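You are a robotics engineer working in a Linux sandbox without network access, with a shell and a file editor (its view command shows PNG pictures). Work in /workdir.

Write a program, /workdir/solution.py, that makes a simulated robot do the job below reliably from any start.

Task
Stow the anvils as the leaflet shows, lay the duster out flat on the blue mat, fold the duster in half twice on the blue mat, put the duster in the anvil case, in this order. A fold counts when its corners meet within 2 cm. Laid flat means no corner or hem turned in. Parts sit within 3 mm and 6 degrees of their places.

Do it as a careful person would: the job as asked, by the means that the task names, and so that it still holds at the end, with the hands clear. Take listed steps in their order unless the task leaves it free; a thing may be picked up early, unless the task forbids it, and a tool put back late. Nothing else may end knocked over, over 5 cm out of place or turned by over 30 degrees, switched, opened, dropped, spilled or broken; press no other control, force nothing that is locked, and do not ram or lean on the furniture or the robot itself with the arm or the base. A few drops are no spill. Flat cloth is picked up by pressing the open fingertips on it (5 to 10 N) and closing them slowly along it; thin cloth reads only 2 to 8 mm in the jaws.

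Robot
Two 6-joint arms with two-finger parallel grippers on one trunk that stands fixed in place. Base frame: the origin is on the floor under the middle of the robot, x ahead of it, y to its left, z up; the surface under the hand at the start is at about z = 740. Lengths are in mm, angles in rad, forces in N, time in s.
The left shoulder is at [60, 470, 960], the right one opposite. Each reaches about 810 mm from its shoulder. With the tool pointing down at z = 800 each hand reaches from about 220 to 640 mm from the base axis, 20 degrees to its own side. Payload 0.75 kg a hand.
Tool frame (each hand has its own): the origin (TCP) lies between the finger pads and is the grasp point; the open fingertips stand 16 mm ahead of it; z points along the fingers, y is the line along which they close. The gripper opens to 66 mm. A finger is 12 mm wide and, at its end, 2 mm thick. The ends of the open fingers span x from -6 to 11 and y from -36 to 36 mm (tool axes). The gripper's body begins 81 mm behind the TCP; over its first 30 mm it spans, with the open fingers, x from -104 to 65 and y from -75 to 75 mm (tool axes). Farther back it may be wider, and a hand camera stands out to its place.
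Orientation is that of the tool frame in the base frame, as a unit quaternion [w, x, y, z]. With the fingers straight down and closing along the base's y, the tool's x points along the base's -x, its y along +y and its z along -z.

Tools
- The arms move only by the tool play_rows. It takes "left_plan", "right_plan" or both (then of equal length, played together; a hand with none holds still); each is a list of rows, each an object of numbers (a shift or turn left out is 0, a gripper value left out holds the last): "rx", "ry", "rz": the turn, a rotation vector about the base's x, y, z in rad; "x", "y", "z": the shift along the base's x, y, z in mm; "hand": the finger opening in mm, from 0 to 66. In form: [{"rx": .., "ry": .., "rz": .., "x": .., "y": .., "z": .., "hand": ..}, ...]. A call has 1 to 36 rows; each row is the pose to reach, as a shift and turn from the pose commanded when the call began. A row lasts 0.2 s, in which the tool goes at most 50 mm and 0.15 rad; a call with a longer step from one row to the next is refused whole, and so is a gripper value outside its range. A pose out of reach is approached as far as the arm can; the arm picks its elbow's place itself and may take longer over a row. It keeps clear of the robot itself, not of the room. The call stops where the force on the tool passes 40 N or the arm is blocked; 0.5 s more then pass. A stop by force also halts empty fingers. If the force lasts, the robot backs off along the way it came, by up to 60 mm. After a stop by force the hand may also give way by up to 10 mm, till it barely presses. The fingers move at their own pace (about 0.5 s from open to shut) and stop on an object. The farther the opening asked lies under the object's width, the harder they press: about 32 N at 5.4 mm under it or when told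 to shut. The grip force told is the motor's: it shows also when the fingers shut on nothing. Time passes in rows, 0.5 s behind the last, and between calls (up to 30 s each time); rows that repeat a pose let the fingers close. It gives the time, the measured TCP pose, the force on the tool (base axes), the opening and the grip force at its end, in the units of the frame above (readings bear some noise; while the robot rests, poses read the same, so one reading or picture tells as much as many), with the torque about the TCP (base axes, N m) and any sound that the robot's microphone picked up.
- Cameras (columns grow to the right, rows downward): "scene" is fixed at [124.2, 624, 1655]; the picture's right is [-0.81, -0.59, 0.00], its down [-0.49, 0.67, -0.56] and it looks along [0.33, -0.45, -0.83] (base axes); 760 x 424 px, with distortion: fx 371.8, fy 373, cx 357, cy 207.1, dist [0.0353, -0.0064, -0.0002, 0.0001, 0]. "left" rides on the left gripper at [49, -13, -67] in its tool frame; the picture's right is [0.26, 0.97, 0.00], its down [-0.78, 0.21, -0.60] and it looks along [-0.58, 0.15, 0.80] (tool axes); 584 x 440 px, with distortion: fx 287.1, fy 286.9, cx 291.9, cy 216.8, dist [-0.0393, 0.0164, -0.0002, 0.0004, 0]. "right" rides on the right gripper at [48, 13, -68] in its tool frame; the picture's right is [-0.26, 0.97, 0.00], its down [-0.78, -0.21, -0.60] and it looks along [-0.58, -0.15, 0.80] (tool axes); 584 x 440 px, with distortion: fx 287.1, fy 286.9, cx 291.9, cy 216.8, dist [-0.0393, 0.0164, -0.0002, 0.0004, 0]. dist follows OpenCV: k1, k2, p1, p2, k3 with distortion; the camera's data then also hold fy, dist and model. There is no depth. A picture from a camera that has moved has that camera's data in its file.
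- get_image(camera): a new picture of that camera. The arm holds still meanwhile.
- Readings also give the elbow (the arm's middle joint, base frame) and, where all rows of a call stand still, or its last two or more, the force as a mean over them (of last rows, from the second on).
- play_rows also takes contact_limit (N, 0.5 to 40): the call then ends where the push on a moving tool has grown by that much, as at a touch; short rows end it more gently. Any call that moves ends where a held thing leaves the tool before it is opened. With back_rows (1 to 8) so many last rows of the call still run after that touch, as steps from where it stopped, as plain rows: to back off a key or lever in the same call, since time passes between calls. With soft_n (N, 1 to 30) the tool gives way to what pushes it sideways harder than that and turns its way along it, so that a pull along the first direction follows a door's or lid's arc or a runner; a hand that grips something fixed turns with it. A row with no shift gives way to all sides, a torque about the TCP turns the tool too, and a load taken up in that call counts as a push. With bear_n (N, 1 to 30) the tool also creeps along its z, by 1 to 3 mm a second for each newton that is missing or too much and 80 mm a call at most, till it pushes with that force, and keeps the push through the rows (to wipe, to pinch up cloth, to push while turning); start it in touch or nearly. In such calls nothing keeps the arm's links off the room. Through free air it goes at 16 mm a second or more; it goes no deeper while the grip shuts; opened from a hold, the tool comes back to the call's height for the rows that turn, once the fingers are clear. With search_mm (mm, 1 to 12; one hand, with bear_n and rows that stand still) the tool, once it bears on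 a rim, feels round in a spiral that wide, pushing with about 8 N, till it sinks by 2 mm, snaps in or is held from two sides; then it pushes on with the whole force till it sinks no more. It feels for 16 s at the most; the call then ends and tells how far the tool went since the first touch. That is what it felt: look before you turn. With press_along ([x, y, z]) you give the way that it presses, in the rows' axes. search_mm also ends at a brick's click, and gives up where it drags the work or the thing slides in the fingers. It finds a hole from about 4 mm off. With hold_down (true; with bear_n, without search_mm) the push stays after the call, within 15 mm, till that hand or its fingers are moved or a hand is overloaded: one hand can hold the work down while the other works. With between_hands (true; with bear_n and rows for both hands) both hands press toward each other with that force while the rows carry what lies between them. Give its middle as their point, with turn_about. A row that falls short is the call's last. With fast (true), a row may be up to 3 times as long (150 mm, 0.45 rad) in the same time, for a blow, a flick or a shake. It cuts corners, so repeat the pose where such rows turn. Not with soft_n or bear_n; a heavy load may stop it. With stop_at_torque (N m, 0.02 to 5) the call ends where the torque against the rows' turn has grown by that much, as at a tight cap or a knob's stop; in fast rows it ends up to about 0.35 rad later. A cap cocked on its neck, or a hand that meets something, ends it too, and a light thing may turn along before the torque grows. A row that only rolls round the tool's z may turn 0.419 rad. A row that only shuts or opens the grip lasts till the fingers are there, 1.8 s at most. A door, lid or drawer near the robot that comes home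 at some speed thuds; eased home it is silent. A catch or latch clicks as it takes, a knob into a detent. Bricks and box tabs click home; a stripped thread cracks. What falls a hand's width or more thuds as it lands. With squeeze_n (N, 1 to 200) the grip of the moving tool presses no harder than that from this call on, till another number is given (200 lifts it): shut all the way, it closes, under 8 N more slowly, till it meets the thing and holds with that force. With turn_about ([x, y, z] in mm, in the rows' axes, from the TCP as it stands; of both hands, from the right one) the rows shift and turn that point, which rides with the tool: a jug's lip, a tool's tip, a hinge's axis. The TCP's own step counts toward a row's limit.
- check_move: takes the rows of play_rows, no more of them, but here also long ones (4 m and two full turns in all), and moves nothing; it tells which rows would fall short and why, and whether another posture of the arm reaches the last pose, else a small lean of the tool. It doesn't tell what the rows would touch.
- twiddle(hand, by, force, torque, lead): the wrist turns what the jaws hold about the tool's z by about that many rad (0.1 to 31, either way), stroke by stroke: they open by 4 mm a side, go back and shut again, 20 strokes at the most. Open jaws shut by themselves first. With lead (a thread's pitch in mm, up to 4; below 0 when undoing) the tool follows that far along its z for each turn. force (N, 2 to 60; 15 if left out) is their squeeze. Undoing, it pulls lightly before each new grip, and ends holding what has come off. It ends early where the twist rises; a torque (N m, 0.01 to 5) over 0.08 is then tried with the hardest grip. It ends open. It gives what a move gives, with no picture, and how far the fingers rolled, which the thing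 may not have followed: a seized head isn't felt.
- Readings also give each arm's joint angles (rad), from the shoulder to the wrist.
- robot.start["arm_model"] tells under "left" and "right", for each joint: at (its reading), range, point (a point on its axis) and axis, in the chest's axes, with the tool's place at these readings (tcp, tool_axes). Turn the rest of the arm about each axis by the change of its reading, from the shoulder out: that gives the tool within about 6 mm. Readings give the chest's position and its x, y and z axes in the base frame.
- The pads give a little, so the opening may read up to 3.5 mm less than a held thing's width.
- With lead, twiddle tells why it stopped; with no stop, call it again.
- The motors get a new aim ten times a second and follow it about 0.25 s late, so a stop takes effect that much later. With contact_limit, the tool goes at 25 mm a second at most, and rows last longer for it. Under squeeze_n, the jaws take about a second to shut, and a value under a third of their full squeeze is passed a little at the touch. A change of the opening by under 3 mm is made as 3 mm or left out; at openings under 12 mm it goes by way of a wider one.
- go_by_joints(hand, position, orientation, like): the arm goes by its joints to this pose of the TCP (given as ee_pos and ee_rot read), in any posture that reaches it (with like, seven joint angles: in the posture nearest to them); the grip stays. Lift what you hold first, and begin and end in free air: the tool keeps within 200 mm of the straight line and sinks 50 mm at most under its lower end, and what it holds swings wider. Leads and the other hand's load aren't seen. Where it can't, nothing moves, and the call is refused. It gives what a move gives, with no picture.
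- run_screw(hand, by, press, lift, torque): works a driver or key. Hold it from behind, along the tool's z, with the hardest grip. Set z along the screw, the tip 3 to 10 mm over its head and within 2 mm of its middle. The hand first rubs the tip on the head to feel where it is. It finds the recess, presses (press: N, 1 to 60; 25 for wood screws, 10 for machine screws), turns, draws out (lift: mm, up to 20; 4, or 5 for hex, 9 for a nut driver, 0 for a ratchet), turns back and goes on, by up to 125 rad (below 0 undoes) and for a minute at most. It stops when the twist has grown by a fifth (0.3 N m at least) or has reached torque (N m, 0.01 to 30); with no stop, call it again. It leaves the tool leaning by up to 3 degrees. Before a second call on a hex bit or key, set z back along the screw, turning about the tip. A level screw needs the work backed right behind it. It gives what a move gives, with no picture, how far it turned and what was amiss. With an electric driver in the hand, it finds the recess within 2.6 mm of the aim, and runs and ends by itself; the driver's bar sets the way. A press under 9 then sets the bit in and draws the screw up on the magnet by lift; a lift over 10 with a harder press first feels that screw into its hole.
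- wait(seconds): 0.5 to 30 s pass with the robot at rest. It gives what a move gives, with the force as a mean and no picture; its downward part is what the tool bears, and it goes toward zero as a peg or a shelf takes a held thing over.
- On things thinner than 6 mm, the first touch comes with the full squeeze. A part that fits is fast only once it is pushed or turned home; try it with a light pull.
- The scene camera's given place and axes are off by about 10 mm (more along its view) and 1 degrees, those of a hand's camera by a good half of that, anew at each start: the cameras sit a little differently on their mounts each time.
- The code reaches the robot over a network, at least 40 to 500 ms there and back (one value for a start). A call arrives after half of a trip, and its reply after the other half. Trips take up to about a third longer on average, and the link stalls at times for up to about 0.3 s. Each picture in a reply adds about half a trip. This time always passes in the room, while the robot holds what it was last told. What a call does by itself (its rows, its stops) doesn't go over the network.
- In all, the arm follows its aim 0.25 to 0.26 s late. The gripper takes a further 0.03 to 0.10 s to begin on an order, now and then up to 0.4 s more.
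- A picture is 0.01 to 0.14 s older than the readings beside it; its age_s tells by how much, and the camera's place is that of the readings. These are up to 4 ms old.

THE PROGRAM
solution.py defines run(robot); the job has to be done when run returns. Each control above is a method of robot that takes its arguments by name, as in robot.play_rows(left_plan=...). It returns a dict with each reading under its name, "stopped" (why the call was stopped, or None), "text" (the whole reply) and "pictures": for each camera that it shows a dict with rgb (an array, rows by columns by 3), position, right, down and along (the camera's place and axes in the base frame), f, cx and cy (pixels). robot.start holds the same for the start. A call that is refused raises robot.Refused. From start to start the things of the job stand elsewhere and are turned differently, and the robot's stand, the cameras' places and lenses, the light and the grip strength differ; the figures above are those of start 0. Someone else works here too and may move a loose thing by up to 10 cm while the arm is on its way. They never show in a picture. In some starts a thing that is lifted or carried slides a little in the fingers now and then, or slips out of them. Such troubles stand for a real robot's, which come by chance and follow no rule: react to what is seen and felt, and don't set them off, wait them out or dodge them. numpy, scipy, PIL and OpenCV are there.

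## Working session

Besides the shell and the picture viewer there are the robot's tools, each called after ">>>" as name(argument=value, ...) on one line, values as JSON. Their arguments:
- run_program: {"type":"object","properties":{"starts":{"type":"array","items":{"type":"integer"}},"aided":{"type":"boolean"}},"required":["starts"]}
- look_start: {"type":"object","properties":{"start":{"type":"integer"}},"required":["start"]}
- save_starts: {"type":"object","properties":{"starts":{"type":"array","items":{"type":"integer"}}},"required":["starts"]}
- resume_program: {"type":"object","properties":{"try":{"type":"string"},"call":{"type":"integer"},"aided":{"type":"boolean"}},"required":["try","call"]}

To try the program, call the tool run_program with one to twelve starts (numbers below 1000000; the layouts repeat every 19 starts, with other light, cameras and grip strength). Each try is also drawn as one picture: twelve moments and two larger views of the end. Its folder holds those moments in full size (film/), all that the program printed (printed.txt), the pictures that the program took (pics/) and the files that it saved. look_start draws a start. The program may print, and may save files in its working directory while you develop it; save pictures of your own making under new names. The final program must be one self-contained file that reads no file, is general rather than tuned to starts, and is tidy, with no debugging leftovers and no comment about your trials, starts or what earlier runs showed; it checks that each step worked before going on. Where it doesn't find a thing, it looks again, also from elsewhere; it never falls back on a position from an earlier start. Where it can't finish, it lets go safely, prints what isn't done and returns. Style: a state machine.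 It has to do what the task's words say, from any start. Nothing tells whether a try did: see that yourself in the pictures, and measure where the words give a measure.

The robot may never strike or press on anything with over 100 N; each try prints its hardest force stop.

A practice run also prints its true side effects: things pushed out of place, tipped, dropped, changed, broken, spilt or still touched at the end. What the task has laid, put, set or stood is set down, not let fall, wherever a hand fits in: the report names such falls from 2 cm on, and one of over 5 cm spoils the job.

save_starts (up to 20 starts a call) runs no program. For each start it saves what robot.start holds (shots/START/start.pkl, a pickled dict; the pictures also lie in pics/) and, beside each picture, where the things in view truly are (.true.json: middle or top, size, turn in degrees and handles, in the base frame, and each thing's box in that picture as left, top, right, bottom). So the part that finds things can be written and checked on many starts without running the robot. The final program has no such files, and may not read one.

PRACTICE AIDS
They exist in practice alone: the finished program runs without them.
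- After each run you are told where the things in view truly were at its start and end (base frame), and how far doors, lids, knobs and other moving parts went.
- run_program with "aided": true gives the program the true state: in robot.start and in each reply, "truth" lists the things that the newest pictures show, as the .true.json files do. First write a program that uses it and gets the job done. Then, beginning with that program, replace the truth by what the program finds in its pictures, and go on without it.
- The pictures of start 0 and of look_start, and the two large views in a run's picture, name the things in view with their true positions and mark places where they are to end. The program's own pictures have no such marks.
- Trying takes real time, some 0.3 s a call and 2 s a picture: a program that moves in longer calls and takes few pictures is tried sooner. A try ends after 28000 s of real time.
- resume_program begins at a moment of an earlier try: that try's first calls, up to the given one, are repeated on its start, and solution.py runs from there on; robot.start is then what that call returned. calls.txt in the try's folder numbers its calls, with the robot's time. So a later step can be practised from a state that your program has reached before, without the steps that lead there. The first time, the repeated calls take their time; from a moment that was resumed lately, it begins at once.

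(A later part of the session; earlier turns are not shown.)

```bash
cd /workdir && wc -l src/* && cat final.sh mk.sh tmp/p.py && cat src/70_job*
```

```text
   160 src/10_head.py
   265 src/20_view.py
    64 src/25_outline.py
   154 src/27_anvil.py
   292 src/30_arm.py
   232 src/40_rig.py
   327 src/50_anvilwork.py
   115 src/55_tow.py
   463 src/60_duster.py
    76 src/70_job.py
  2148 total
#!/bin/bash
# clean build: no dev harness, defaults inlined
cd /workdir; cat src/*.py | sed -E "s/V\.get\('[a-z]+', ([-0-9.]+)\)/\1/g; s/\+ -([0-9])/- \1/g" > solution.py; python -c "import solution"; grep -n "V\.get" solution.py; python -m pyflakes solution.py 2>/dev/null
#!/bin/bash
cd /workdir; cat src/*.py dev/rec.py "$@" > solution.py
SKIP=1; ONCE=1; PROBE=1; LATE=230; V=dict(); VS={(0,1,2,5,10,13,16):dict(corner=1)}
# ---------------------------------------------------------------- the job


class Job:
    """The state machine. A state is a method that does one step and returns the next state."""

    MOST_VISITS, MOST_HITCHES = 40, 12

    def __init__(self, robot):
        self.robot, self.rig = robot, Rig(robot)
        self.part = None

    def get_bearings(self):
        """Find the mat and the case, and learn the arms' errors by looking at them."""
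        rig, places = self.rig, self.rig.calibration
        left, right = rig.arms.values()

        def overview(arm, y):
            point = np.array([330, y, 1100])
            rig.take_aim(arm, arm.solve(point, tool_axes(-0.4 * arm.sign, -0.2)))
            view = rig.picture(arm.side)
            places.fit_mount(arm.side, view)
            return view

        for side in SIDES:
            places.fit_mount(side, View(self.robot.start["pictures"][side]))
        from_right = overview(right, -240)
        for y in (220, 100, 340):
            if places.begin(left.side, overview(left, y)):
                break
        else:
            raise GiveUp("the mat and the case are nowhere to be seen")
        places.update(right.side, from_right)
        for arm in (right, left):
            low = np.array([450, places.mat[1] * 0.3 + 120 * arm.sign, 920])
            rig.go({arm: arm.solve(low, tool_axes(-0.1 * arm.sign, 0.15))})
            rig.look(arm)
            rig.park(right)
        self.part = AnvilStates(rig, then=self.turn_to_duster)
        return self.part.find_anvil

    def turn_to_duster(self):
        self.part = DusterStates(self.rig, then=None)
        return self.part.check_flat

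    def run(self):
        state, visits, hitches = self.get_bearings, Counter(), 0
        try:
            while state:
                visits[state] += 1
                if visits[state] > self.MOST_VISITS:
                    raise GiveUp(f"the step {state.__name__} doesn't succeed")
                try:
                    state = state()
                except (Hitch, self.robot.Refused) as hitch:
                    print(f"Hitch in {state.__name__}: {hitch}")
                    hitches += 1
                    if hitches > self.MOST_HITCHES or not self.part:
                        raise GiveUp(hitch) from hitch
                    state = self.part.let_go
        except GiveUp as reason:
            self.give_up(reason)
        for arm in self.rig.arms.values():
            with suppress(Hitch, self.robot.Refused):
                self.rig.park(arm)

    def give_up(self, reason):
        undone = self.part.undone() if self.part else ["stowing the anvils", *DusterStates.STEPS]
        print(f"Stopped: {reason}. Not done: {', '.join(undone)}.")
        if self.part:
            with suppress(GiveUp, Hitch, self.robot.Refused):
                self.part.let_go()


def run(robot):
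    Job(robot).run()
```

```bash
cd /workdir && cat src/60_duster*
```

```text
def pinch_hold(arm, point, across, facing, tilt=0.0):
    """A hold that closes along across, with both tips on the cloth, tilted as far as reach needs.

    Of the two ways to turn the hand it takes the one nearer to the heading facing.
    """
    yaw = facing + wrap(heading(across) + np.pi / 2 - facing, np.pi)
    options = [(each, 0.0) for each in np.arange(tilt, 34 * DEG, DEG)]
    options += [(34 * DEG, share) for share in np.linspace(0, 1, 21)]
    for each, share in options:
        axes = tool_axes(yaw + share * wrap(arm.bearing(point) - yaw), each)
        if arm.spare(point, axes) > 0:
            break
    return point, axes


def fold_line(firsts, seconds):
    """A point on the line that best mirrors some corners onto others, and the way across it."""
    firsts, seconds = np.array(firsts), np.array(seconds)
    middle = (firsts + seconds).mean(axis=0) / 2

    def miss(across):
        return (length(firsts - 2 * np.outer((firsts - middle) @ across, across) - seconds) ** 2).sum()

    angles = heading((seconds - firsts).sum(axis=0)) + np.linspace(-0.1, 0.1, 81)
    return middle, min(map(toward, angles), key=miss)


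class Bite:
    """A hold on an edge of several layers: one finger pins them, the other sweeps in over the mat."""

    def __init__(self, point, axes, outward, thickness):
        self.point, self.axes, self.thickness = point, axes, thickness
        self.outward = axes[:, 1] * np.sign(axes[:, 1] @ outward)

    def hold(self, gap, lead=0.0):
        gap = max(gap, 3)
        lean = turn(np.cross(UP, self.outward) * self.thickness / max(gap, 17))
        return self.point + self.outward * (gap - lead) - lean @ self.outward * gap / 2, lean @ self.axes


class DusterStates:
    """The states that lay out, fold and stow the duster. Each returns the next state."""

    STEPS = "laying the duster flat", "the first fold", "the second fold", "putting the duster in the case"

    def __init__(self, rig, then):
        self.rig, self.then = rig, then
        self.left, self.right = (rig.arms[side] for side in SIDES)
        self.places = rig.calibration
        mat = self.places.mat
        # Off the robot's middle, where one arm can reach past the other.
        self.goal = np.array([mat[0] - 47, np.copysign(np.clip(abs(mat[1]), 70, 90), mat[1]), 0.0])
        self.towing = Towing(self.places, self.goal)
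        self.middle = to_base(mat, (-20, -MAT_HALF - 60, MAT_TOP))
        self.outline = None
        self.stage = self.check_flat
        self.smoothed = []
        self.holds = {}

    # Looking.

    def survey(self, z=MAT_TOP + 1, height=313.0):
        """Look at the duster from as many places as it takes to see all of its outline."""
        arm, other = (self.left, self.right) if self.middle[1] > -30 else (self.right, self.left)
        self.rig.park(other)
        outline, targets = Outline(self.places.mat, z), [self.middle]
        elsewhere = [to_base(self.places.mat, (0, y, z)) for y in (-300, 0, 150 * arm.sign)]
        for _ in range(6):
            point = at_height(targets[-1] + (-0.39 * height, 10 * arm.sign, 0), MAT_TOP + height)
            point[:2] = np.clip(point[0], 270, 480), arm.sign * max(arm.sign * point[1], -40)
            self.rig.reach({arm: (point, tool_axes(-0.26 * arm.sign, -0.06))}, OPEN)
            outline.add(self.rig.look(arm))
            unseen = outline.points[outline.hidden] if outline.area > 4000 else np.array(elsewhere)
            if not len(unseen):
                break
            targets.append(unseen[cdist(unseen, targets).min(axis=1).argmax()])
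        if outline.area < 4000:
            raise GiveUp("the duster is nowhere to be seen")
        self.outline, self.middle = outline, outline.middle()
        return outline.corners()

    def glance(self, arm, z=MAT_TOP + 1):
        """The part of the outline that a hand sees from just above its hold."""
        outline = Outline(self.places.mat, z).add(self.rig.look(arm))
        if outline.area < 1000:
            raise Hitch("the duster is not under the hand")
        return outline

    def place(self):
        """The open duster's x, y and yaw, from its left hem."""
        far, near = self.outline.corners()[:2]
        along = level(far - near)
        return np.r_[((far + near) / 2 + np.cross(along, UP) * CLOTH / 2)[:2], heading(along)]

    # Moving.

    def nearer_arm(self, point):
        return min((self.left, self.right), key=lambda arm: arm.distance(point))

    def stroke(self, arm, start, end, force=4.5, step=10.0):
        """Slide the top layer under the shut fingertips; the hand is led on by as much as it trails."""
        start, shift = at_height(start, MAT_TOP), at_height(end - start, 0)
        trailing = -6 * DEG if arm.distance(end) > arm.distance(start) else 6 * DEG
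        holds = {arm: (start, tool_axes(arm.bearing(start) - 0.3 * arm.sign, trailing))}
        self.rig.park(self.left if arm is self.right else self.right)
        self.rig.reach(moved(holds, UP * 50), 0)
        self.rig.touch(holds, force)
        end, led, lack = arm.tip() + shift, holds, shift
        for _ in range(3):
            self.rig.carry(led, moved(led, lack), step=step)
            led, lack = moved(led, lack), at_height(end - arm.tip(), 0)
            if length(lack) < step / 3:
                break
        self.rig.lift(moved(holds, shift + UP * 50), step=20)

    def pinch(self, holds, lift):
        """Press the open fingertips on the cloth, shut and lift them; harder where they get nothing."""
        rig, gap = self.rig, max(arm.gap for arm in holds)
        self.holds = empty = holds
        for force in (5.0, 7.5, 10.0):
            with suppress(Slip):
                rig.touch(empty, force)
                rig.grip(empty, [0, 0])
                if not self.empty_holds():
                    rig.lift(moved(holds, lift))
            empty = self.empty_holds()
            if not empty:
                return moved(holds, lift)
            rig.grip(empty, [gap])
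        raise Hitch("the fingers get no hold on the duster")

    def gather(self, bites, force, creep):
        """Press down on bites, by arm, and shut the fingers so that the inner ones stay put.

        The mat's friction holds a hand back, so it is led by as much as it is found to trail.
        """
        rig, gap = self.rig, max(arm.gap for arm in bites)
        self.holds = {arm: bite.hold(gap) for arm, bite in bites.items()}
        rig.touch(self.holds, force)
        leads, presses = dict.fromkeys(bites, 5.0), {arm: arm.press for arm in bites}
        for rows in (1, *[2] * 9):
            gaps = [each * (each > 9) for each in gap - 4 * np.arange(1, rows + 1)]
            try:
                self.work_fingers(bites, gaps, leads)
                gap = gaps[-1]
            except Slip:
                gap = max(arm.gap for arm in bites)
            if not gap:
                break
            for arm, bite in bites.items():
                leads[arm] += 0.8 * (arm.tip() - bite.hold(arm.gap, creep)[0]) @ bite.outward
                arm.press = presses[arm]
        rig.wait(0.5)
        self.take_hold({arm: bite.hold(0) for arm, bite in bites.items()})

    def work_fingers(self, bites, gaps, leads):
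        poses = {arm: [arm.tip_pose(*bites[arm].hold(gap, leads[arm])) for gap in gaps] for arm in bites}
        self.rig.follow(poses, gaps)

    def unroll(self, holds, way):
        """Open the fingers only toward a way, so that the gathered cloth springs out that way."""
        bites = {arm: Bite(*hold, way, 0.0) for arm, hold in holds.items()}
        self.holds = {}
        self.work_fingers(bites, [16, 24, 32, 40], Counter())
        self.rig.rise(bites, 45)

    def spread(self, point, way):
        """Pin the cloth with one finger, and with the other brush down the hem that lies along a way."""
        arm = self.nearer_arm(point)
        _, axes = pinch_hold(arm, point + 24 * way, way, -np.pi / 2 * arm.sign)
        bite = Bite(point, axes, way, V.get('brush', -3.0))
        self.rig.park(self.left if arm is self.right else self.right)
        self.rig.reach(moved({arm: bite.hold(12)}, UP * 42), 12)
        self.rig.touch({arm: bite.hold(12)}, 3.0)
        self.work_fingers({arm: bite}, [18, 24, 30, 37, 45, 53, 60], {arm: -5.0})
        self.rig.rise([arm], 70)

    def empty_holds(self):
        return {arm: hold for arm, hold in self.holds.items() if arm.gap < 0.8 or arm.squeeze < 1.5}

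    def take_hold(self, holds):
        self.holds = holds
        for arm in holds:
            arm.press = 0.0
        self.check_hold()

    def check_hold(self):
        if self.empty_holds():
            raise Hitch("the fingers hold no cloth")

    def release(self, gap=40.0):
        arms, self.holds = list(self.holds), {}
        self.rig.grip(arms, [gap])
        self.rig.rise(arms, 60)

    def drape(self, start, end, way):
        """Lift the held line till both halves hang, and sweep it along a way down to a point."""
        first, second = (point for point, _ in start.values())
        swing = turn(UP * wrap(heading(way) + np.pi / 2 - heading(first - second), np.pi))

        def stage(back, height):
            shift = at_height(end, MAT_TOP + height) - way * back - swing @ (first + second) / 2
            return self.rig.apart({arm: (swing @ start[arm][0] + shift, swing @ start[arm][1]) for arm in start})

        stages = [stage(*each) for each in ((165, 146), (135, 116), (85, 72), (35, 30), (0, 9))]
        self.rig.carry(start, self.rig.apart(moved(start, UP * (MAT_TOP + 140 - first[2]))), stages[0])
        self.rig.wait(1.0)
        self.check_hold()
        self.rig.carry(*stages, step=12)
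        self.middle = at_height(end - way * CLOTH / 4, MAT_TOP)
        self.release()

    def let_go(self):
        """Lay back what is held after a hitch; returns the state to go on with."""
        holds, self.holds = self.holds, {}
        with suppress(Hitch):
            if any(arm.gap > 0.8 and arm.tip()[2] > MAT_TOP + 8 for arm in holds):
                now = {arm: (arm.tip(), arm.pose()[1]) for arm in holds}
                clear = moved(now, UP * max(WALL_TOP + 14 - min(arm.tip()[2] for arm in holds), 0))
                self.rig.carry(now, clear, moved(holds, UP * 48), moved(holds, UP * 8), step=12)
        with suppress(Hitch):
            if holds:
                self.rig.grip(holds, [40])
        for arm in sorted((self.left, self.right), key=lambda arm: -arm.tip()[0]):
            if arm.tip()[2] < WALL_TOP + 20:
                self.rig.rise([arm], 60)
        return self.stage

    def undone(self):
        stages = self.check_flat, self.check_first_fold, self.check_second_fold, self.check_stowed
        return self.STEPS[stages.index(self.stage) :]

    # Laying it flat.

    def lift_corner(self):
        """Carry the near left corner over the mat's edge, so that the hem follows at a slant."""
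        arm, (far, near) = self.right, self.outline.corners()[:2]
        along = level(far - near)
        inward = unit(along + np.cross(along, UP))
        shift = (75 - to_own(self.places.mat, near)[1] - MAT_HALF) * np.array([-0.4, 1, 0])
        shift[0] = max(shift[0], -160 - to_own(self.places.mat, near)[0])

        def hold(corner):
            point = at_height(corner + 20 * inward + 14 * along, BENCH + 1)
            return {arm: pinch_hold(arm, point, along, arm.bearing(point))}

        self.rig.reach(moved(hold(near), UP * 60), 36)
        holds = hold(self.glance(arm).corner(-inward))
        lifted = self.pinch(holds, np.array([0, 10, 40]))
        path = 0.6 * shift + UP * 40, shift + UP * 8
        self.rig.carry(lifted, *(moved(holds, by) for by in path), step=10)
        self.holds = {}
        # Opened under pressure, the fingers draw the pinched ridge flat again.
        self.rig.touch(moved(holds, shift + UP), 5.0)
        self.rig.grip(holds, [14, 20, 26, 32, 38, 42])
        self.rig.rise(holds, 60)
        self.middle = self.middle + shift / 2
        return self.check_flat

    def check_flat(self):
        corners, place = self.survey(), self.place()
        off = (place[:2] - self.goal[:2]) * (1, np.sign(self.goal[1]))
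        there = length(off) < 18 and off[0] - off[1] < 14 and abs(place[2]) < 4 * DEG
        there &= self.places.mat_depth(corners).min() > 0
        short = CLOTH - length(corners[:2] - corners[2:]).min() / np.sqrt(2)
        on_bench = to_own(self.places.mat, corners)[:, 1].min() > BENCH_RIGHT + 20
        if on_bench and short > min(8 + 0.7 * len(self.smoothed), 11.5) and self.plan_smoothing():
            return self.smooth_duster
        return self.fold_once if there and short < 11.5 else self.tow_duster

    def tow_duster(self):
        place = self.place()
        stroke = self.towing.first_stroke(place, self.outline)
        if stroke is None:
            return self.lift_corner
        arm, start, end = stroke
        slack = 6.0 * (length(end - start) < 15)
        self.stroke(arm, start, end + slack * unit(end - start))
        self.middle = at_height(place + 0.8 * (end - start), MAT_TOP)
        return self.check_flat

    def plan_smoothing(self):
        """A corner by which to draw out the shorter diagonal, and the stroke; not the last one again."""
        corners, options = self.outline.corners(), []
        shorter = length(corners[:2] - corners[2:]).argmin()
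        for index, arm in product({shorter, shorter + 2} - set(self.smoothed[-1:]), self.rig.arms.values()):
            span = corners[index] - corners[index - 2]
            start = corners[index] - 26 * level(span)
            end = start + level(span) * min(1.5 * (CLOTH * np.sqrt(2) - length(span)) + 12, 90)
            inside = self.places.mat_depth(np.array([start, end])).min()
            if inside > 5 and arm.distance(end) < np.clip(arm.distance(start), 600, 700):
                options.append((inside - arm.distance(end), index, (arm, start, end)))
        return options and max(options, key=lambda option: option[0])[1:]

    def smooth_duster(self):
        corner, stroke = self.plan_smoothing()
        self.smoothed.append(corner)
        self.stroke(*stroke, step=7)
        return self.check_flat

    # Folding it.

    def fold_once(self):
        far_left, near_left, near_right, far_right = self.outline.corners()
        near, far = (self.right, self.left) if self.goal[1] > 0 else (self.left, self.right)
        middle, across = fold_line([far_right, near_right], [far_left, near_left])
        along, middle = np.cross(across, UP), at_height(middle, MAT_TOP)
        holds = {far: pinch_hold(far, middle + 124 * along, across, 0.0)}

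        def ease(hold):
            readings = self.rig.readings(holds | {near: hold})
            points, radii = near.body(readings[near], 36)
            to_platform = (box_distance(points, *PLATFORM) - radii).min()
            return min(self.rig.room(readings, 4.0, as_read=True) - 32, 1.3 * to_platform)

        tilts = np.arange(8, 33, 3) * DEG
        point = middle - 122 * along - across
        holds[near] = max((pinch_hold(near, point, across, 0.0, tilt) for tilt in tilts), key=ease)
        self.rig.reach(moved(holds, UP * 60), 36)
        if not 8 < self.glance(far).depth(holds[far][0]) < 40:
            raise Hitch("the duster has moved")
        y = min(-65 if self.goal[1] < 0 else 0, self.places.mat[1] - 22)
        self.stage = self.check_first_fold
        self.drape(self.pinch(holds, UP * 40), np.array([self.goal[0] + 6, y, 0]), toward(-np.pi / 2))
        return self.stage

    def crease(self):
        """The x, y and yaw of the middle of the first crease."""
        ahead = toward(self.outline.yaw())
        near, far = (self.outline.edge(self.middle + by * ahead, np.cross(ahead, UP)) for by in (-80, 80))
        return np.r_[(near + far)[:2] / 2, heading(far - near)]

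    def check_first_fold(self):
        self.survey(MAT_TOP + 2)
        if self.outline.area > 0.8 * CLOTH**2:
            self.stage = self.check_flat
            return self.stage
        if not self.outline.fits(CLOTH, CLOTH / 2):
            raise GiveUp("the first fold has gone wrong")
        return self.fold_twice

    def fold_twice(self):
        """Take both layers of the near end, beside its crease and its hem, and lay it on the far end."""
        rig, crease, deep, gap = self.rig, self.crease(), 35, 43
        ahead, side = toward(crease[2]), toward(crease[2] + np.pi / 2)
        lanes = {self.right: to_base(crease, (0, 21, 0)), self.left: to_base(crease, (0, 118, 0))}
        spots = {arm: self.outline.edge(lane, -ahead) for arm, lane in lanes.items()}

        def bite(arm, edge):
            point = at_height(edge + deep * ahead, MAT_TOP)
            return Bite(*pinch_hold(arm, point, ahead, -np.pi / 2 * arm.sign, 33 * DEG), -ahead, 1.4)

        rig.reach(moved({arm: bite(arm, spot).hold(gap) for arm, spot in spots.items()}, UP * 45), gap)
        edges = {arm: self.glance(arm).edge(spot, -ahead) for arm, spot in spots.items()}
        if max(length(edges[arm] - spots[arm]) for arm in spots) > 12:
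            raise Hitch("the duster has moved")
        bites = {arm: bite(arm, edge) for arm, edge in edges.items()}
        self.gather(bites, V.get('force', 3.8), creep=2.5)

        travel = (CLOTH - 2 * deep + V.get('past', -4)) * ahead + 3 * side
        # A hand that has to lean out to reach twists its hold, which shifts the corners.
        leans = {arm: np.clip(-arm.spare(each.point + travel, each.axes) / 40, 0, 1) for arm, each in bites.items()}
        travel = travel - 7 * leans[self.left] * side - 7 * leans[self.right] * ahead

        def stage(share, height):
            shifts = {self.right: share * travel + UP * height, self.left: share * travel + UP * height - 6 * side}
            return rig.apart({arm: (each.point + shifts[arm], each.axes) for arm, each in bites.items()})

        stages = [stage(*each) for each in ((0.1, 33), (0.28, 72), (0.52, 88), (0.74, 68), (0.92, 30), (1, 13))]
        rig.lift(stages[0])
        self.check_hold()
        rig.carry(*stages, step=13)
        landed = rig.settle(stages[-1])
        self.check_hold()
        self.middle = self.middle + ahead * CLOTH / 4
        self.stage = self.check_second_fold
        self.unroll(landed, ahead)
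        self.spread(stage(1, 3)[self.left][0] - 16 * ahead, ahead)
        return self.stage

    def check_second_fold(self):
        self.middle[1] = max(self.middle[1], -25)
        self.survey(MAT_TOP + 6, 190)
        if self.outline.area > 0.42 * CLOTH**2:
            self.stage = self.check_first_fold
            return self.stage
        if not self.outline.fits(CLOTH / 2, CLOTH / 2):
            raise GiveUp("the second fold has gone wrong")
        self.stage = self.check_stowed
        return self.stow_corner if V.get('corner', 0) else self.stow_duster

    # Putting it away.

    def stow_duster(self):
        """Take all four layers by their open left edge, and draw the duster over the case's wall."""
        arm, rig, case = self.left, self.rig, self.places.case
        ahead, deep, gap = toward(self.outline.yaw()), V.get('deep', 40), V.get('wide', 50)
        outward = np.cross(UP, ahead)
        edge = self.outline.edge(self.middle + V.get('lane', 22) * ahead, outward)
        _, axes = pinch_hold(arm, edge - (deep - 10) * outward, -outward, 0.0)
        inner, outer = self.places.surface(edge + np.outer([-deep - 25, gap - deep + 5], outward))
        if abs(inner - outer) > 3 or to_own(case, edge)[1] > 70:
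            raise GiveUp("the duster is caught on the case's wall")

        def bite(edge):
            return Bite(at_height(edge - deep * outward, inner + 1), axes, outward, V.get('thick', 6.0))

        rig.park(self.right)
        rig.reach(moved({arm: bite(edge).hold(gap)}, UP * 45), gap)
        closer = self.glance(arm, inner + 6).edge(edge, outward)
        if length(closer - edge) > 15:
            raise Hitch("the duster has moved")
        self.gather({arm: bite(closer)}, V.get('press', 5.5), creep=V.get('creep', 1.0))

        axes = tool_axes(case[2], 12 * DEG)
        start, over = to_own(case, closer)[1] - deep, WALL_TOP + 14
        path = [(min(start + 35, -125), over), (-60, over), (-5, WALL_TOP), (76 - deep, FELT_TOP + 10)]
        bites = [Bite(to_base(case, (-17, y, z)), axes, outward, 4.0) for y, z in path if y > start]
        stages = [self.holds, moved(self.holds, UP * 20 + 6 * outward), *({arm: each.hold(0)} for each in bites)]
        for leg in (stages[:2], stages[1:]):
            rig.carry(*leg, step=12)
            self.check_hold()
        self.middle = to_base(case, (-37, 0, FELT_TOP))
        self.holds = {}
        self.work_fingers({arm: bites[-1]}, [14, 22, 30, 38], Counter())
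        rig.rise([arm], 90)
        return self.stage

    def stow_corner(self):
        """Lift the duster by all four corners, and draw it into the case along its diagonal."""
        arm, rig, case = self.left, self.rig, self.places.case
        ahead, outward, side = (toward(self.outline.yaw() + angle * DEG) for angle in (0, 45, 90))
        inside, deep, gap = self.middle + 45 * outward, V.get('deep', 52), 60
        corner = self.outline.edge(inside, ahead) + self.outline.edge(inside, side) - inside
        point = at_height(corner - deep * outward, MAT_TOP + 1)
        bite = Bite(*pinch_hold(arm, point, outward, 0.0), outward, V.get('thick', 6.0))
        rig.park(self.right)
        rig.reach(moved({arm: bite.hold(gap)}, UP * 45), gap)
        if length(self.glance(arm, MAT_TOP + 6).corner(outward) - corner) > 25:
            raise Hitch("the duster has moved")
        self.gather({arm: bite}, V.get('press', 5.5), creep=0.0)

        way = toward(case[2] + 45 * DEG)
        end = to_base(case, (-37, 0, FELT_TOP + 10)) + (102 - deep) * way
        last = Bite(end, tool_axes(case[2] - 45 * DEG, 5 * DEG), way, 4.0)
        rising = [moved(self.holds, UP * z - back * outward) for back, z in ((0, 0), (0, 25), (15, 85), (50, 140), (80, 178))]
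        laying = [moved({arm: last.hold(0)}, UP * z - back * way) for back, z in ((240, 158), (160, 134), (100, 102), (45, 54), (0, 0))]
        for leg in (rising[:2], rising[1:] + laying[:1], laying):
            rig.carry(*leg, step=12)
            self.check_hold()
        self.middle, self.holds = to_base(case, (-37, 0, FELT_TOP)), {}
        self.work_fingers({arm: last}, [14, 22, 30, 38, 46], Counter())
        rig.rise([arm], 90)
        return self.stage

    def check_stowed(self):
        self.survey(FELT_TOP + 6, 190)
        if not self.outline.fits(CLOTH / 2, CLOTH / 2):
            raise GiveUp("the duster has come unfolded")
        inside = box_distance(to_own(self.places.case, self.outline.points), *TRAY).max() < 5
        return self.then if inside else self.stow_duster
```

```bash
cd /workdir && cat src/10_head.py src/25_outline.py src/40_rig.py
```

```text
"""Stow four anvils in their case, lay the duster flat, fold it twice and put it in the case.

The job is a state machine (class Job). Under it lie:
  View         one picture of a hand camera, with its colours sorted into classes
  Outline      the duster's outline from above, pieced together from views
  Anvil        an anvil's shape at a pose, which can be fitted to the edges in a view
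  Arm          kinematics of one arm, with its errors, sag and friction
  Calibration  a Kalman filter for the arms' errors and the places of mat and case
  Rig          moving and looking
Lengths are in mm, angles in rad, forces in N; places are in the base frame.
"""

from collections import Counter
from contextlib import suppress
from functools import cached_property
from itertools import product

import cv2
import numpy as np
from scipy import ndimage
from scipy.spatial.distance import cdist
from scipy.spatial.transform import Rotation

SIDES = ("left", "right")
DEG = np.pi / 180
UP = np.array([0.0, 0.0, 1.0])
ORIGIN = (np.zeros(3), np.eye(3))

# The gripper, in its tool frame.
OPEN = 66.0
TIP = np.array([4.0, 0.0, 16.0])
GRIPPER_BOXES = (
    ((-35, -54, -135), (35, 54, -78)),
    ((-104, -22, -135), (-35, 22, -96)),
    ((33, -28, -92), (65, 28, -60)),
    ((-30, -30, -215), (30, 30, -135)),
)
PLATFORM = ((-300, -700, 0), (200, 700, 830))

# The bench and the things on it. The case's own x runs from its front wall to its holes.
BENCH = 740.0
MAT_HALF = 200.0
MAT_TOP = BENCH + 2.0
CASE_BACK, CASE_HALF = 138.0, 104.0
CASE_WALL = 8.0
BLOCK_FRONT = 58.0
BLOCK_TOP = BENCH + 40.0
WALL_TOP = BENCH + 36.0
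FELT_TOP = BENCH + 8.0
HOLE_X, HOLE_RADIUS = 100.0, 9.8
HOLE_Y = {"flat": 75.0, "vee": 22.0, "ball": -28.0, "spot": -76.0}
CASE_BOXES = (
    ((-CASE_BACK, -CASE_HALF, 0), (CASE_WALL - CASE_BACK, CASE_HALF, WALL_TOP)),
    ((-CASE_BACK, -CASE_HALF, 0), (CASE_BACK, CASE_WALL - CASE_HALF, WALL_TOP)),
    ((-CASE_BACK, CASE_HALF - CASE_WALL, 0), (CASE_BACK, CASE_HALF, WALL_TOP)),
    ((BLOCK_FRONT, -CASE_HALF, 0), (CASE_BACK, CASE_HALF, BLOCK_TOP)),
)
TRAY = ((CASE_WALL - CASE_BACK, CASE_WALL - CASE_HALF, 0), (BLOCK_FRONT, CASE_HALF - CASE_WALL, WALL_TOP))
SHANK, SHANK_RADIUS, VEE_HALF = 24.0, 9.0, 11.7
CLOTH = 283.0
# The bench's front edge and right end, from the middle of the mat.
BENCH_FRONT, BENCH_RIGHT = -230.0, -452.0

# Colour classes of a picture, as bits.
PALE, BLUE, WOOD, FELT, YELLOW, DARK, LIT = 1, 2, 4, 8, 16, 32, 64


class GiveUp(Exception):
    """The job can't be finished."""


class Hitch(Exception):
    """A step went wrong, and can be tried again after letting go and looking."""


class Slip(Hitch):
    """A held thing has left the fingers."""


# ---------------------------------------------------------------- geometry


def turn(vector):
    """The rotation matrix of a rotation vector."""
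    return cv2.Rodrigues(np.asarray(vector, float))[0]


def turn_of(matrix):
    """The rotation vector of a rotation matrix."""
    return Rotation.from_matrix(matrix).as_rotvec()


def unit(vector):
    return vector / (np.linalg.norm(vector, axis=-1, keepdims=True) + 1e-12)


def length(vector):
    return np.linalg.norm(vector, axis=-1)


def heading(vector):
    return float(np.arctan2(vector[1], vector[0]))


def toward(angle):
    return np.array([np.cos(angle), np.sin(angle), 0.0])


def wrap(angle, period=2 * np.pi):
    return (angle + period / 2) % period - period / 2


def at_height(point, z):
    return np.array([point[0], point[1], z], float)


def level(vector):
    """A vector's level direction."""
    return unit(at_height(vector, 0))


def moved(holds, shift):
    """Poses, by arm, all shifted alike."""
    return {arm: (point + shift, axes) for arm, (point, axes) in holds.items()}


def tool_axes(yaw, tilt=0.0):
    """Fingers down, swung out by tilt toward the heading yaw, and closing across it."""
    return turn(UP * yaw) @ turn([0, -tilt, 0]) @ np.diag([-1.0, 1.0, -1.0])


def between(start, end, share):
    """The pose at a share of the way from one pose to another."""
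    axes = turn(turn_of(end[1] @ start[1].T) * share) @ start[1]
    return start[0] + (end[0] - start[0]) * share, axes


def rows_between(start, end, shift, angle):
    """How many rows of at most this shift and angle lead from one pose to another."""
    return max(length(end[0] - start[0]) / shift, length(turn_of(end[1] @ start[1].T)) / angle)


def box_points(low, high, step=18.0):
    spans = [np.linspace(*ends, 2 + int((ends[1] - ends[0]) / step)) for ends in zip(low, high)]
    return np.reshape(np.meshgrid(*spans), (3, -1)).T


def box_distance(points, low, high):
    return length(points - np.clip(points, low, high))


def to_base(place, points):
    """Points of a thing's own frame in the base frame; place is its x, y and yaw."""
    return np.asarray(points, float) @ turn(UP * place[2]).T + at_height(place, 0)


def to_own(place, points):
    return (np.asarray(points, float) - at_height(place, 0)) @ turn(UP * place[2])


class Outline:
    """The duster's outline on a level surface, pieced together from views on a 1 mm grid."""

    def __init__(self, mat, z):
        spans = np.arange(BENCH_FRONT - 6, 290), np.arange(BENCH_RIGHT, 480), [z]
        self.grid = to_base(mat, np.dstack(np.meshgrid(*spans)))
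        self.cloth = np.zeros(self.grid.shape[:2], bool)
        self.range = np.full(self.cloth.shape, np.inf)
        self.points, self.hidden, self.area = np.zeros((0, 3)), np.zeros(0, bool), 0.0

    def add(self, view):
        """Take from a view the cells that no view has shown from about as near."""
        pixels = view.project(self.grid)
        distance = length(self.grid - view.place)
        fresh = view.shows(pixels) & (distance < 0.7 * self.range)
        yellow = sample(ndimage.binary_opening(view.has(YELLOW)).astype(np.float32), pixels)
        self.cloth[fresh], self.range[fresh] = yellow[fresh] > 0.5, distance[fresh]
        mask = cv2.morphologyEx(self.cloth.astype(np.uint8), cv2.MORPH_CLOSE, np.ones((3, 3)))
        loops = cv2.findContours(mask, cv2.RETR_EXTERNAL, cv2.CHAIN_APPROX_NONE)[0]
        if loops:
            loop = max(loops, key=cv2.contourArea)
            cells = loop[:, 0, 1], loop[:, 0, 0]
            self.points, self.area = self.grid[cells], cv2.contourArea(loop)
            self.ranges = ndimage.minimum_filter(self.range, 5)[cells]
            self.hidden = ndimage.maximum_filter(np.isinf(self.range), 5)[cells]
        return self

    def middle(self):
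        return (self.points.min(axis=0) + self.points.max(axis=0)) / 2

    def yaw(self):
        return wrap(cv2.minAreaRect(np.float32(self.points[:, :2]))[2] * DEG, np.pi / 2)

    def fits(self, long, short):
        """Whether the outline is about a rectangle with these sides."""
        sides = sorted(cv2.minAreaRect(np.float32(self.points[:, :2]))[1])
        return np.allclose(sides, (short, long), atol=40) and 0.82 < self.area / (long * short) < 1.18

    def depth(self, point):
        """How far a point lies inside the outline."""
        return cv2.pointPolygonTest(np.float32(self.points[::3, :2]), point[:2].tolist(), True)

    def corner(self, way):
        """The corner that lies farthest along a way, with what the picture's blur takes off it."""
        out = self.points @ way
        tip = out > out.max() - 1.5
        if self.hidden[tip].any():
            raise Hitch("a corner of the duster is hidden")
        return self.points[tip].mean(axis=0) + way * (1.0 + self.ranges[tip].mean() / 250)

    def corners(self):
        """The far left, near left, near right and far right corner."""
        angles = self.yaw() + np.arange(45, 360, 90) * DEG
        return np.array([self.corner(toward(angle)) for angle in angles])

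    def edge(self, point, way):
        """Where the line through a point leaves the outline along a way."""
        offsets = self.points[~self.hidden] - point
        on_line = abs(offsets @ np.cross(way, UP)) < 8
        if not on_line.any():
            raise Hitch("an edge of the duster is hidden")
        return point + way * (offsets[on_line] @ way).max()


class Rig:
    """Moves the hands to true poses and takes calibrated pictures."""

    def __init__(self, robot):
        self.robot = robot
        self.calibration = Calibration(robot.start)
        self.arms = self.calibration.arms
        self.white = {}

    def picture(self, camera):
        view = View(self.robot.get_image(camera=camera)["pictures"][camera], self.white.get(camera))
        self.white[camera] = view.white
        return view

    def look(self, arm):
        view = self.picture(arm.side)
        self.calibration.update(arm.side, view)
        return view

    def take(self, reply):
        for arm in self.arms.values():
            arm.read(reply)
        return reply

    def wait(self, seconds):
        self.take(self.robot.wait(seconds=seconds))

    def play(self, paths, gaps=None, **options):
        """Play equally long lists of joint readings, by arm."""
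        steps, last = [], {arm: arm.aim for arm in paths}
        for index, readings in enumerate(zip(*paths.values())):
            aims = {arm: arm.command(joints) for arm, joints in zip(paths, readings)}
            parts = 1 + int(max(rows_between(last[arm], aims[arm], 48, 0.145) for arm in paths))
            for share in np.arange(1, parts + 1) / parts:
                poses = {arm: between(last[arm], aims[arm], share) for arm in paths}
                steps.append((poses, gaps[index] if np.ndim(gaps) else gaps))
            last = aims
        for first in range(0, len(steps), 36):
            plans = {arm.side + "_plan": [] for arm in paths}
            for poses, gap in steps[first : first + 36]:
                for arm, (place, axes) in poses.items():
                    change = np.r_[place - arm.aim[0], turn_of(axes @ arm.aim[1].T)]
                    row = dict(zip(("x", "y", "z", "rx", "ry", "rz"), change.tolist()))
                    if gap is not None:
                        row["hand"] = float(gap)
                    plans[arm.side + "_plan"].append(row)
            reply = self.take(self.robot.play_rows(**plans, **options))
            if reply["stopped"] or "out of reach" in reply["text"]:
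                for arm in paths:
                    arm.lose_aim()
                reason = reply["stopped"] or "a move fell short"
                raise Slip(reason) if "left the tool" in reason else Hitch(reason)
            for arm in paths:
                arm.aim = poses[arm]

    @staticmethod
    def shares(rows):
        """How much of a move is done after each row: steady, then easing to a stop."""
        steps = np.r_[np.ones(max(0, int(np.ceil(rows - 1.0)))), 0.65, 0.3, 0.1]
        return np.cumsum(steps) / steps.sum()

    def swing(self, goals, gap=None):
        """Go to joint readings, by arm, with all joints turning evenly."""
        rows = 0.0
        for arm, joints in goals.items():
            poses = [arm.pose(stage) for stage in np.linspace(arm.goal, joints, 9)]
            rows = max(rows, *(8 * rows_between(*pair, 38, 0.12) for pair in zip(poses, poses[1:])))
        shares = np.r_[0.3 / max(rows, 1.0) * 0.6, self.shares(rows)]
        paths = {arm: arm.goal + np.outer(shares, goals[arm] - arm.goal) for arm in goals}
        self.play(paths, gap)

    def room(self, readings, gap=50.0, as_read=False):
        """How near the arms are to each other at readings, by arm."""
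        (first, radii), (second, others) = (arm.body(readings[arm], gap, as_read) for arm in readings)
        return (cdist(first, second) - radii[:, None] - others).min()

    def clearance(self, plan):
        """How near the arms come to each other on a list of swings, at each of their stages."""
        now, gaps = {arm: arm.goal for arm in self.arms.values()}, []
        for goals in plan:
            for stage in zip(*(np.linspace(now[arm], goals.get(arm, now[arm]), 12) for arm in now)):
                gaps.append(self.room(dict(zip(now, stage))))
            now.update(goals)
        return np.array(gaps)

    def apart(self, holds):
        """Two holds, with the hands leaned to their sides till the robot takes them to be clear."""
        for lean in np.arange(0, 21, 4) * DEG:
            leaned = {
                arm: (point, turn([-lean * arm.sign, 0, 0]) @ axes) for arm, (point, axes) in holds.items()
            }
            if self.room(self.readings(leaned), 4.0, as_read=True) > 28:
                break
        return leaned

    def rest(self, arm):
        """The readings at which an arm is out of the other's way."""
        point = np.array([320.0, 300 * arm.sign, 1030.0])
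        return arm.solve(*arm.tip_pose(point, tool_axes(-0.6 * arm.sign)))

    def go(self, goals, gap=None):
        """Swing to readings, by arm, in an order that keeps the arms clear of each other."""
        plans = [[goals]]
        for aside in (False, True):
            for first, second in (self.arms.values(), reversed(self.arms.values())):
                turns = [{arm: goals[arm]} for arm in (first, second) if arm in goals]
                plans.append([{second: self.rest(second)}] * aside + turns)

        def crowding(plan):
            return (np.maximum(48 - self.clearance(plan), 0) ** 2).sum() + 10 * (len(plan) - 1)

        plan = min(plans, key=crowding) if crowding([goals]) else [goals]
        gaps = self.clearance(plan)
        if gaps[-1] < 8 or gaps.min() < min(30, gaps[0] - 4, gaps[-1] - 4):
            raise Hitch("the arms are in each other's way")
        for step in plan:
            self.swing(step, gap)
        for arm, joints in goals.items():
            if not arm.aim_known:
                self.take_aim(arm, joints)

    def line(self, goals, gap=None, step=20.0, **options):
        """Go straight to true poses, by arm, by at most step a row."""
        starts = {arm: arm.pose(arm.goal) for arm in goals}
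        shares = self.shares(max(rows_between(starts[arm], goals[arm], step, 0.08) for arm in goals))
        poses = {arm: [between(starts[arm], goals[arm], share) for share in shares] for arm in goals}
        self.follow(poses, gap, **options)

    def follow(self, poses, gaps=None, **options):
        """Play equally long lists of true poses, by arm."""
        paths = {}
        for arm in poses:
            path = [arm.goal]
            for pose in poses[arm]:
                path.append(arm.solve(*pose, seed=path[-1]))
                if path[-1] is None:
                    raise Hitch(f"a pose is out of the {arm.side} arm's reach")
            paths[arm] = path[1:]
        self.play(paths, gaps, **options)

    def grip(self, arms, gaps, **options):
        """Move only the fingers, one opening a row."""
        self.play({arm: [arm.goal] * len(gaps) for arm in arms}, gaps, **options)

    def take_aim(self, arm, joints):
        """Go to readings in free air by an absolute command, so that the command is known."""
        place, axes = arm.command(joints)
        reply = self.robot.go_by_joints(
            hand=arm.side,
            position=place.tolist(),
            orientation=np.roll(Rotation.from_matrix(axes).as_quat(), 1).tolist(),
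            like=np.insert(joints, 2, 0.0).tolist(),
        )
        arm.aim, arm.aim_known = (place, axes), True
        if self.take(reply)["stopped"]:
            arm.lose_aim()

    @staticmethod
    def readings(holds):
        """The joint readings for holds, by arm: points for the fingertips with the tools' axes."""
        goals = {arm: arm.solve(*arm.tip_pose(*hold)) for arm, hold in holds.items()}
        if any(joints is None for joints in goals.values()):
            raise Hitch("a hold is out of reach")
        return goals

    def reach(self, holds, gap=None):
        self.go(self.readings(holds), gap)

    def park(self, *arms):
        goals = {arm: self.rest(arm) for arm in arms}
        if any(abs(arm.goal - joints).max() > 0.01 for arm, joints in goals.items()):
            self.go(goals, OPEN)

    def carry(self, *stages, step=20.0, gap=None):
        """Lead the fingertips through a list of holds, from the first, at which they are."""
        legs = [
            1e-6 + max(rows_between(start[arm], end[arm], step, 0.09) for arm in start)
            for start, end in zip(stages, stages[1:])
        ]
        ends, poses = np.cumsum(legs), {arm: [] for arm in stages[0]}
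        for done in self.shares(ends[-1]) * ends[-1]:
            leg = min(np.searchsorted(ends, done), len(legs) - 1)
            share = 1 - (ends[leg] - done) / legs[leg]
            for arm, path in poses.items():
                path.append(arm.tip_pose(*between(stages[leg][arm], stages[leg + 1][arm], share)))
        self.follow(poses, gap)

    def settle(self, holds):
        """Lead the hands on by as much as they rest short of holds; returns where they are led to."""
        led = holds
        for _ in range(2):
            lacks = {arm: arm.tip_pose(*hold)[0] - arm.pose()[0] for arm, hold in holds.items()}
            if max(map(length, lacks.values())) < 2:
                break
            led = {arm: (point + 0.8 * lacks[arm], axes) for arm, (point, axes) in led.items()}
            self.lift(led)
        return led

    def lift(self, holds, step=10.0):
        """Stop pressing, and go straight to holds."""
        for arm in holds:
            arm.press = 0.0
        self.line({arm: arm.tip_pose(*hold) for arm, hold in holds.items()}, step=step)

    def rise(self, arms, height, step=20.0):
        """Move the hands straight up; a stretched arm leans its tool to do so."""
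        holds = {}
        for arm in arms:
            arm.press = 0.0
            place, axes = arm.pose(arm.goal)
            holds[arm] = (place + axes @ TIP, axes)
        self.carry(holds, moved(holds, UP * height), step=step)

    def touch(self, holds, force):
        """Lower the fingertips to holds on a surface, till they press on it with this force."""

        def pose(arm, height):
            return arm.tip_pose(*moved(holds, UP * height)[arm])

        for arm in holds:
            arm.press = 2.0
        self.line({arm: pose(arm, 2.0) for arm in holds}, step=10)
        for height in (1.0, 0.0, -1.0, -2.0, -3.0):
            lacks = {arm: force + Arm.FRICTION - arm.force[2] for arm in holds}
            weak = [arm for arm in holds if lacks[arm] > 1]
            if not weak:
                break
            for arm in weak:
                arm.press += min(lacks[arm], force + 2)
            self.follow({arm: [pose(arm, height)] for arm in weak})
```

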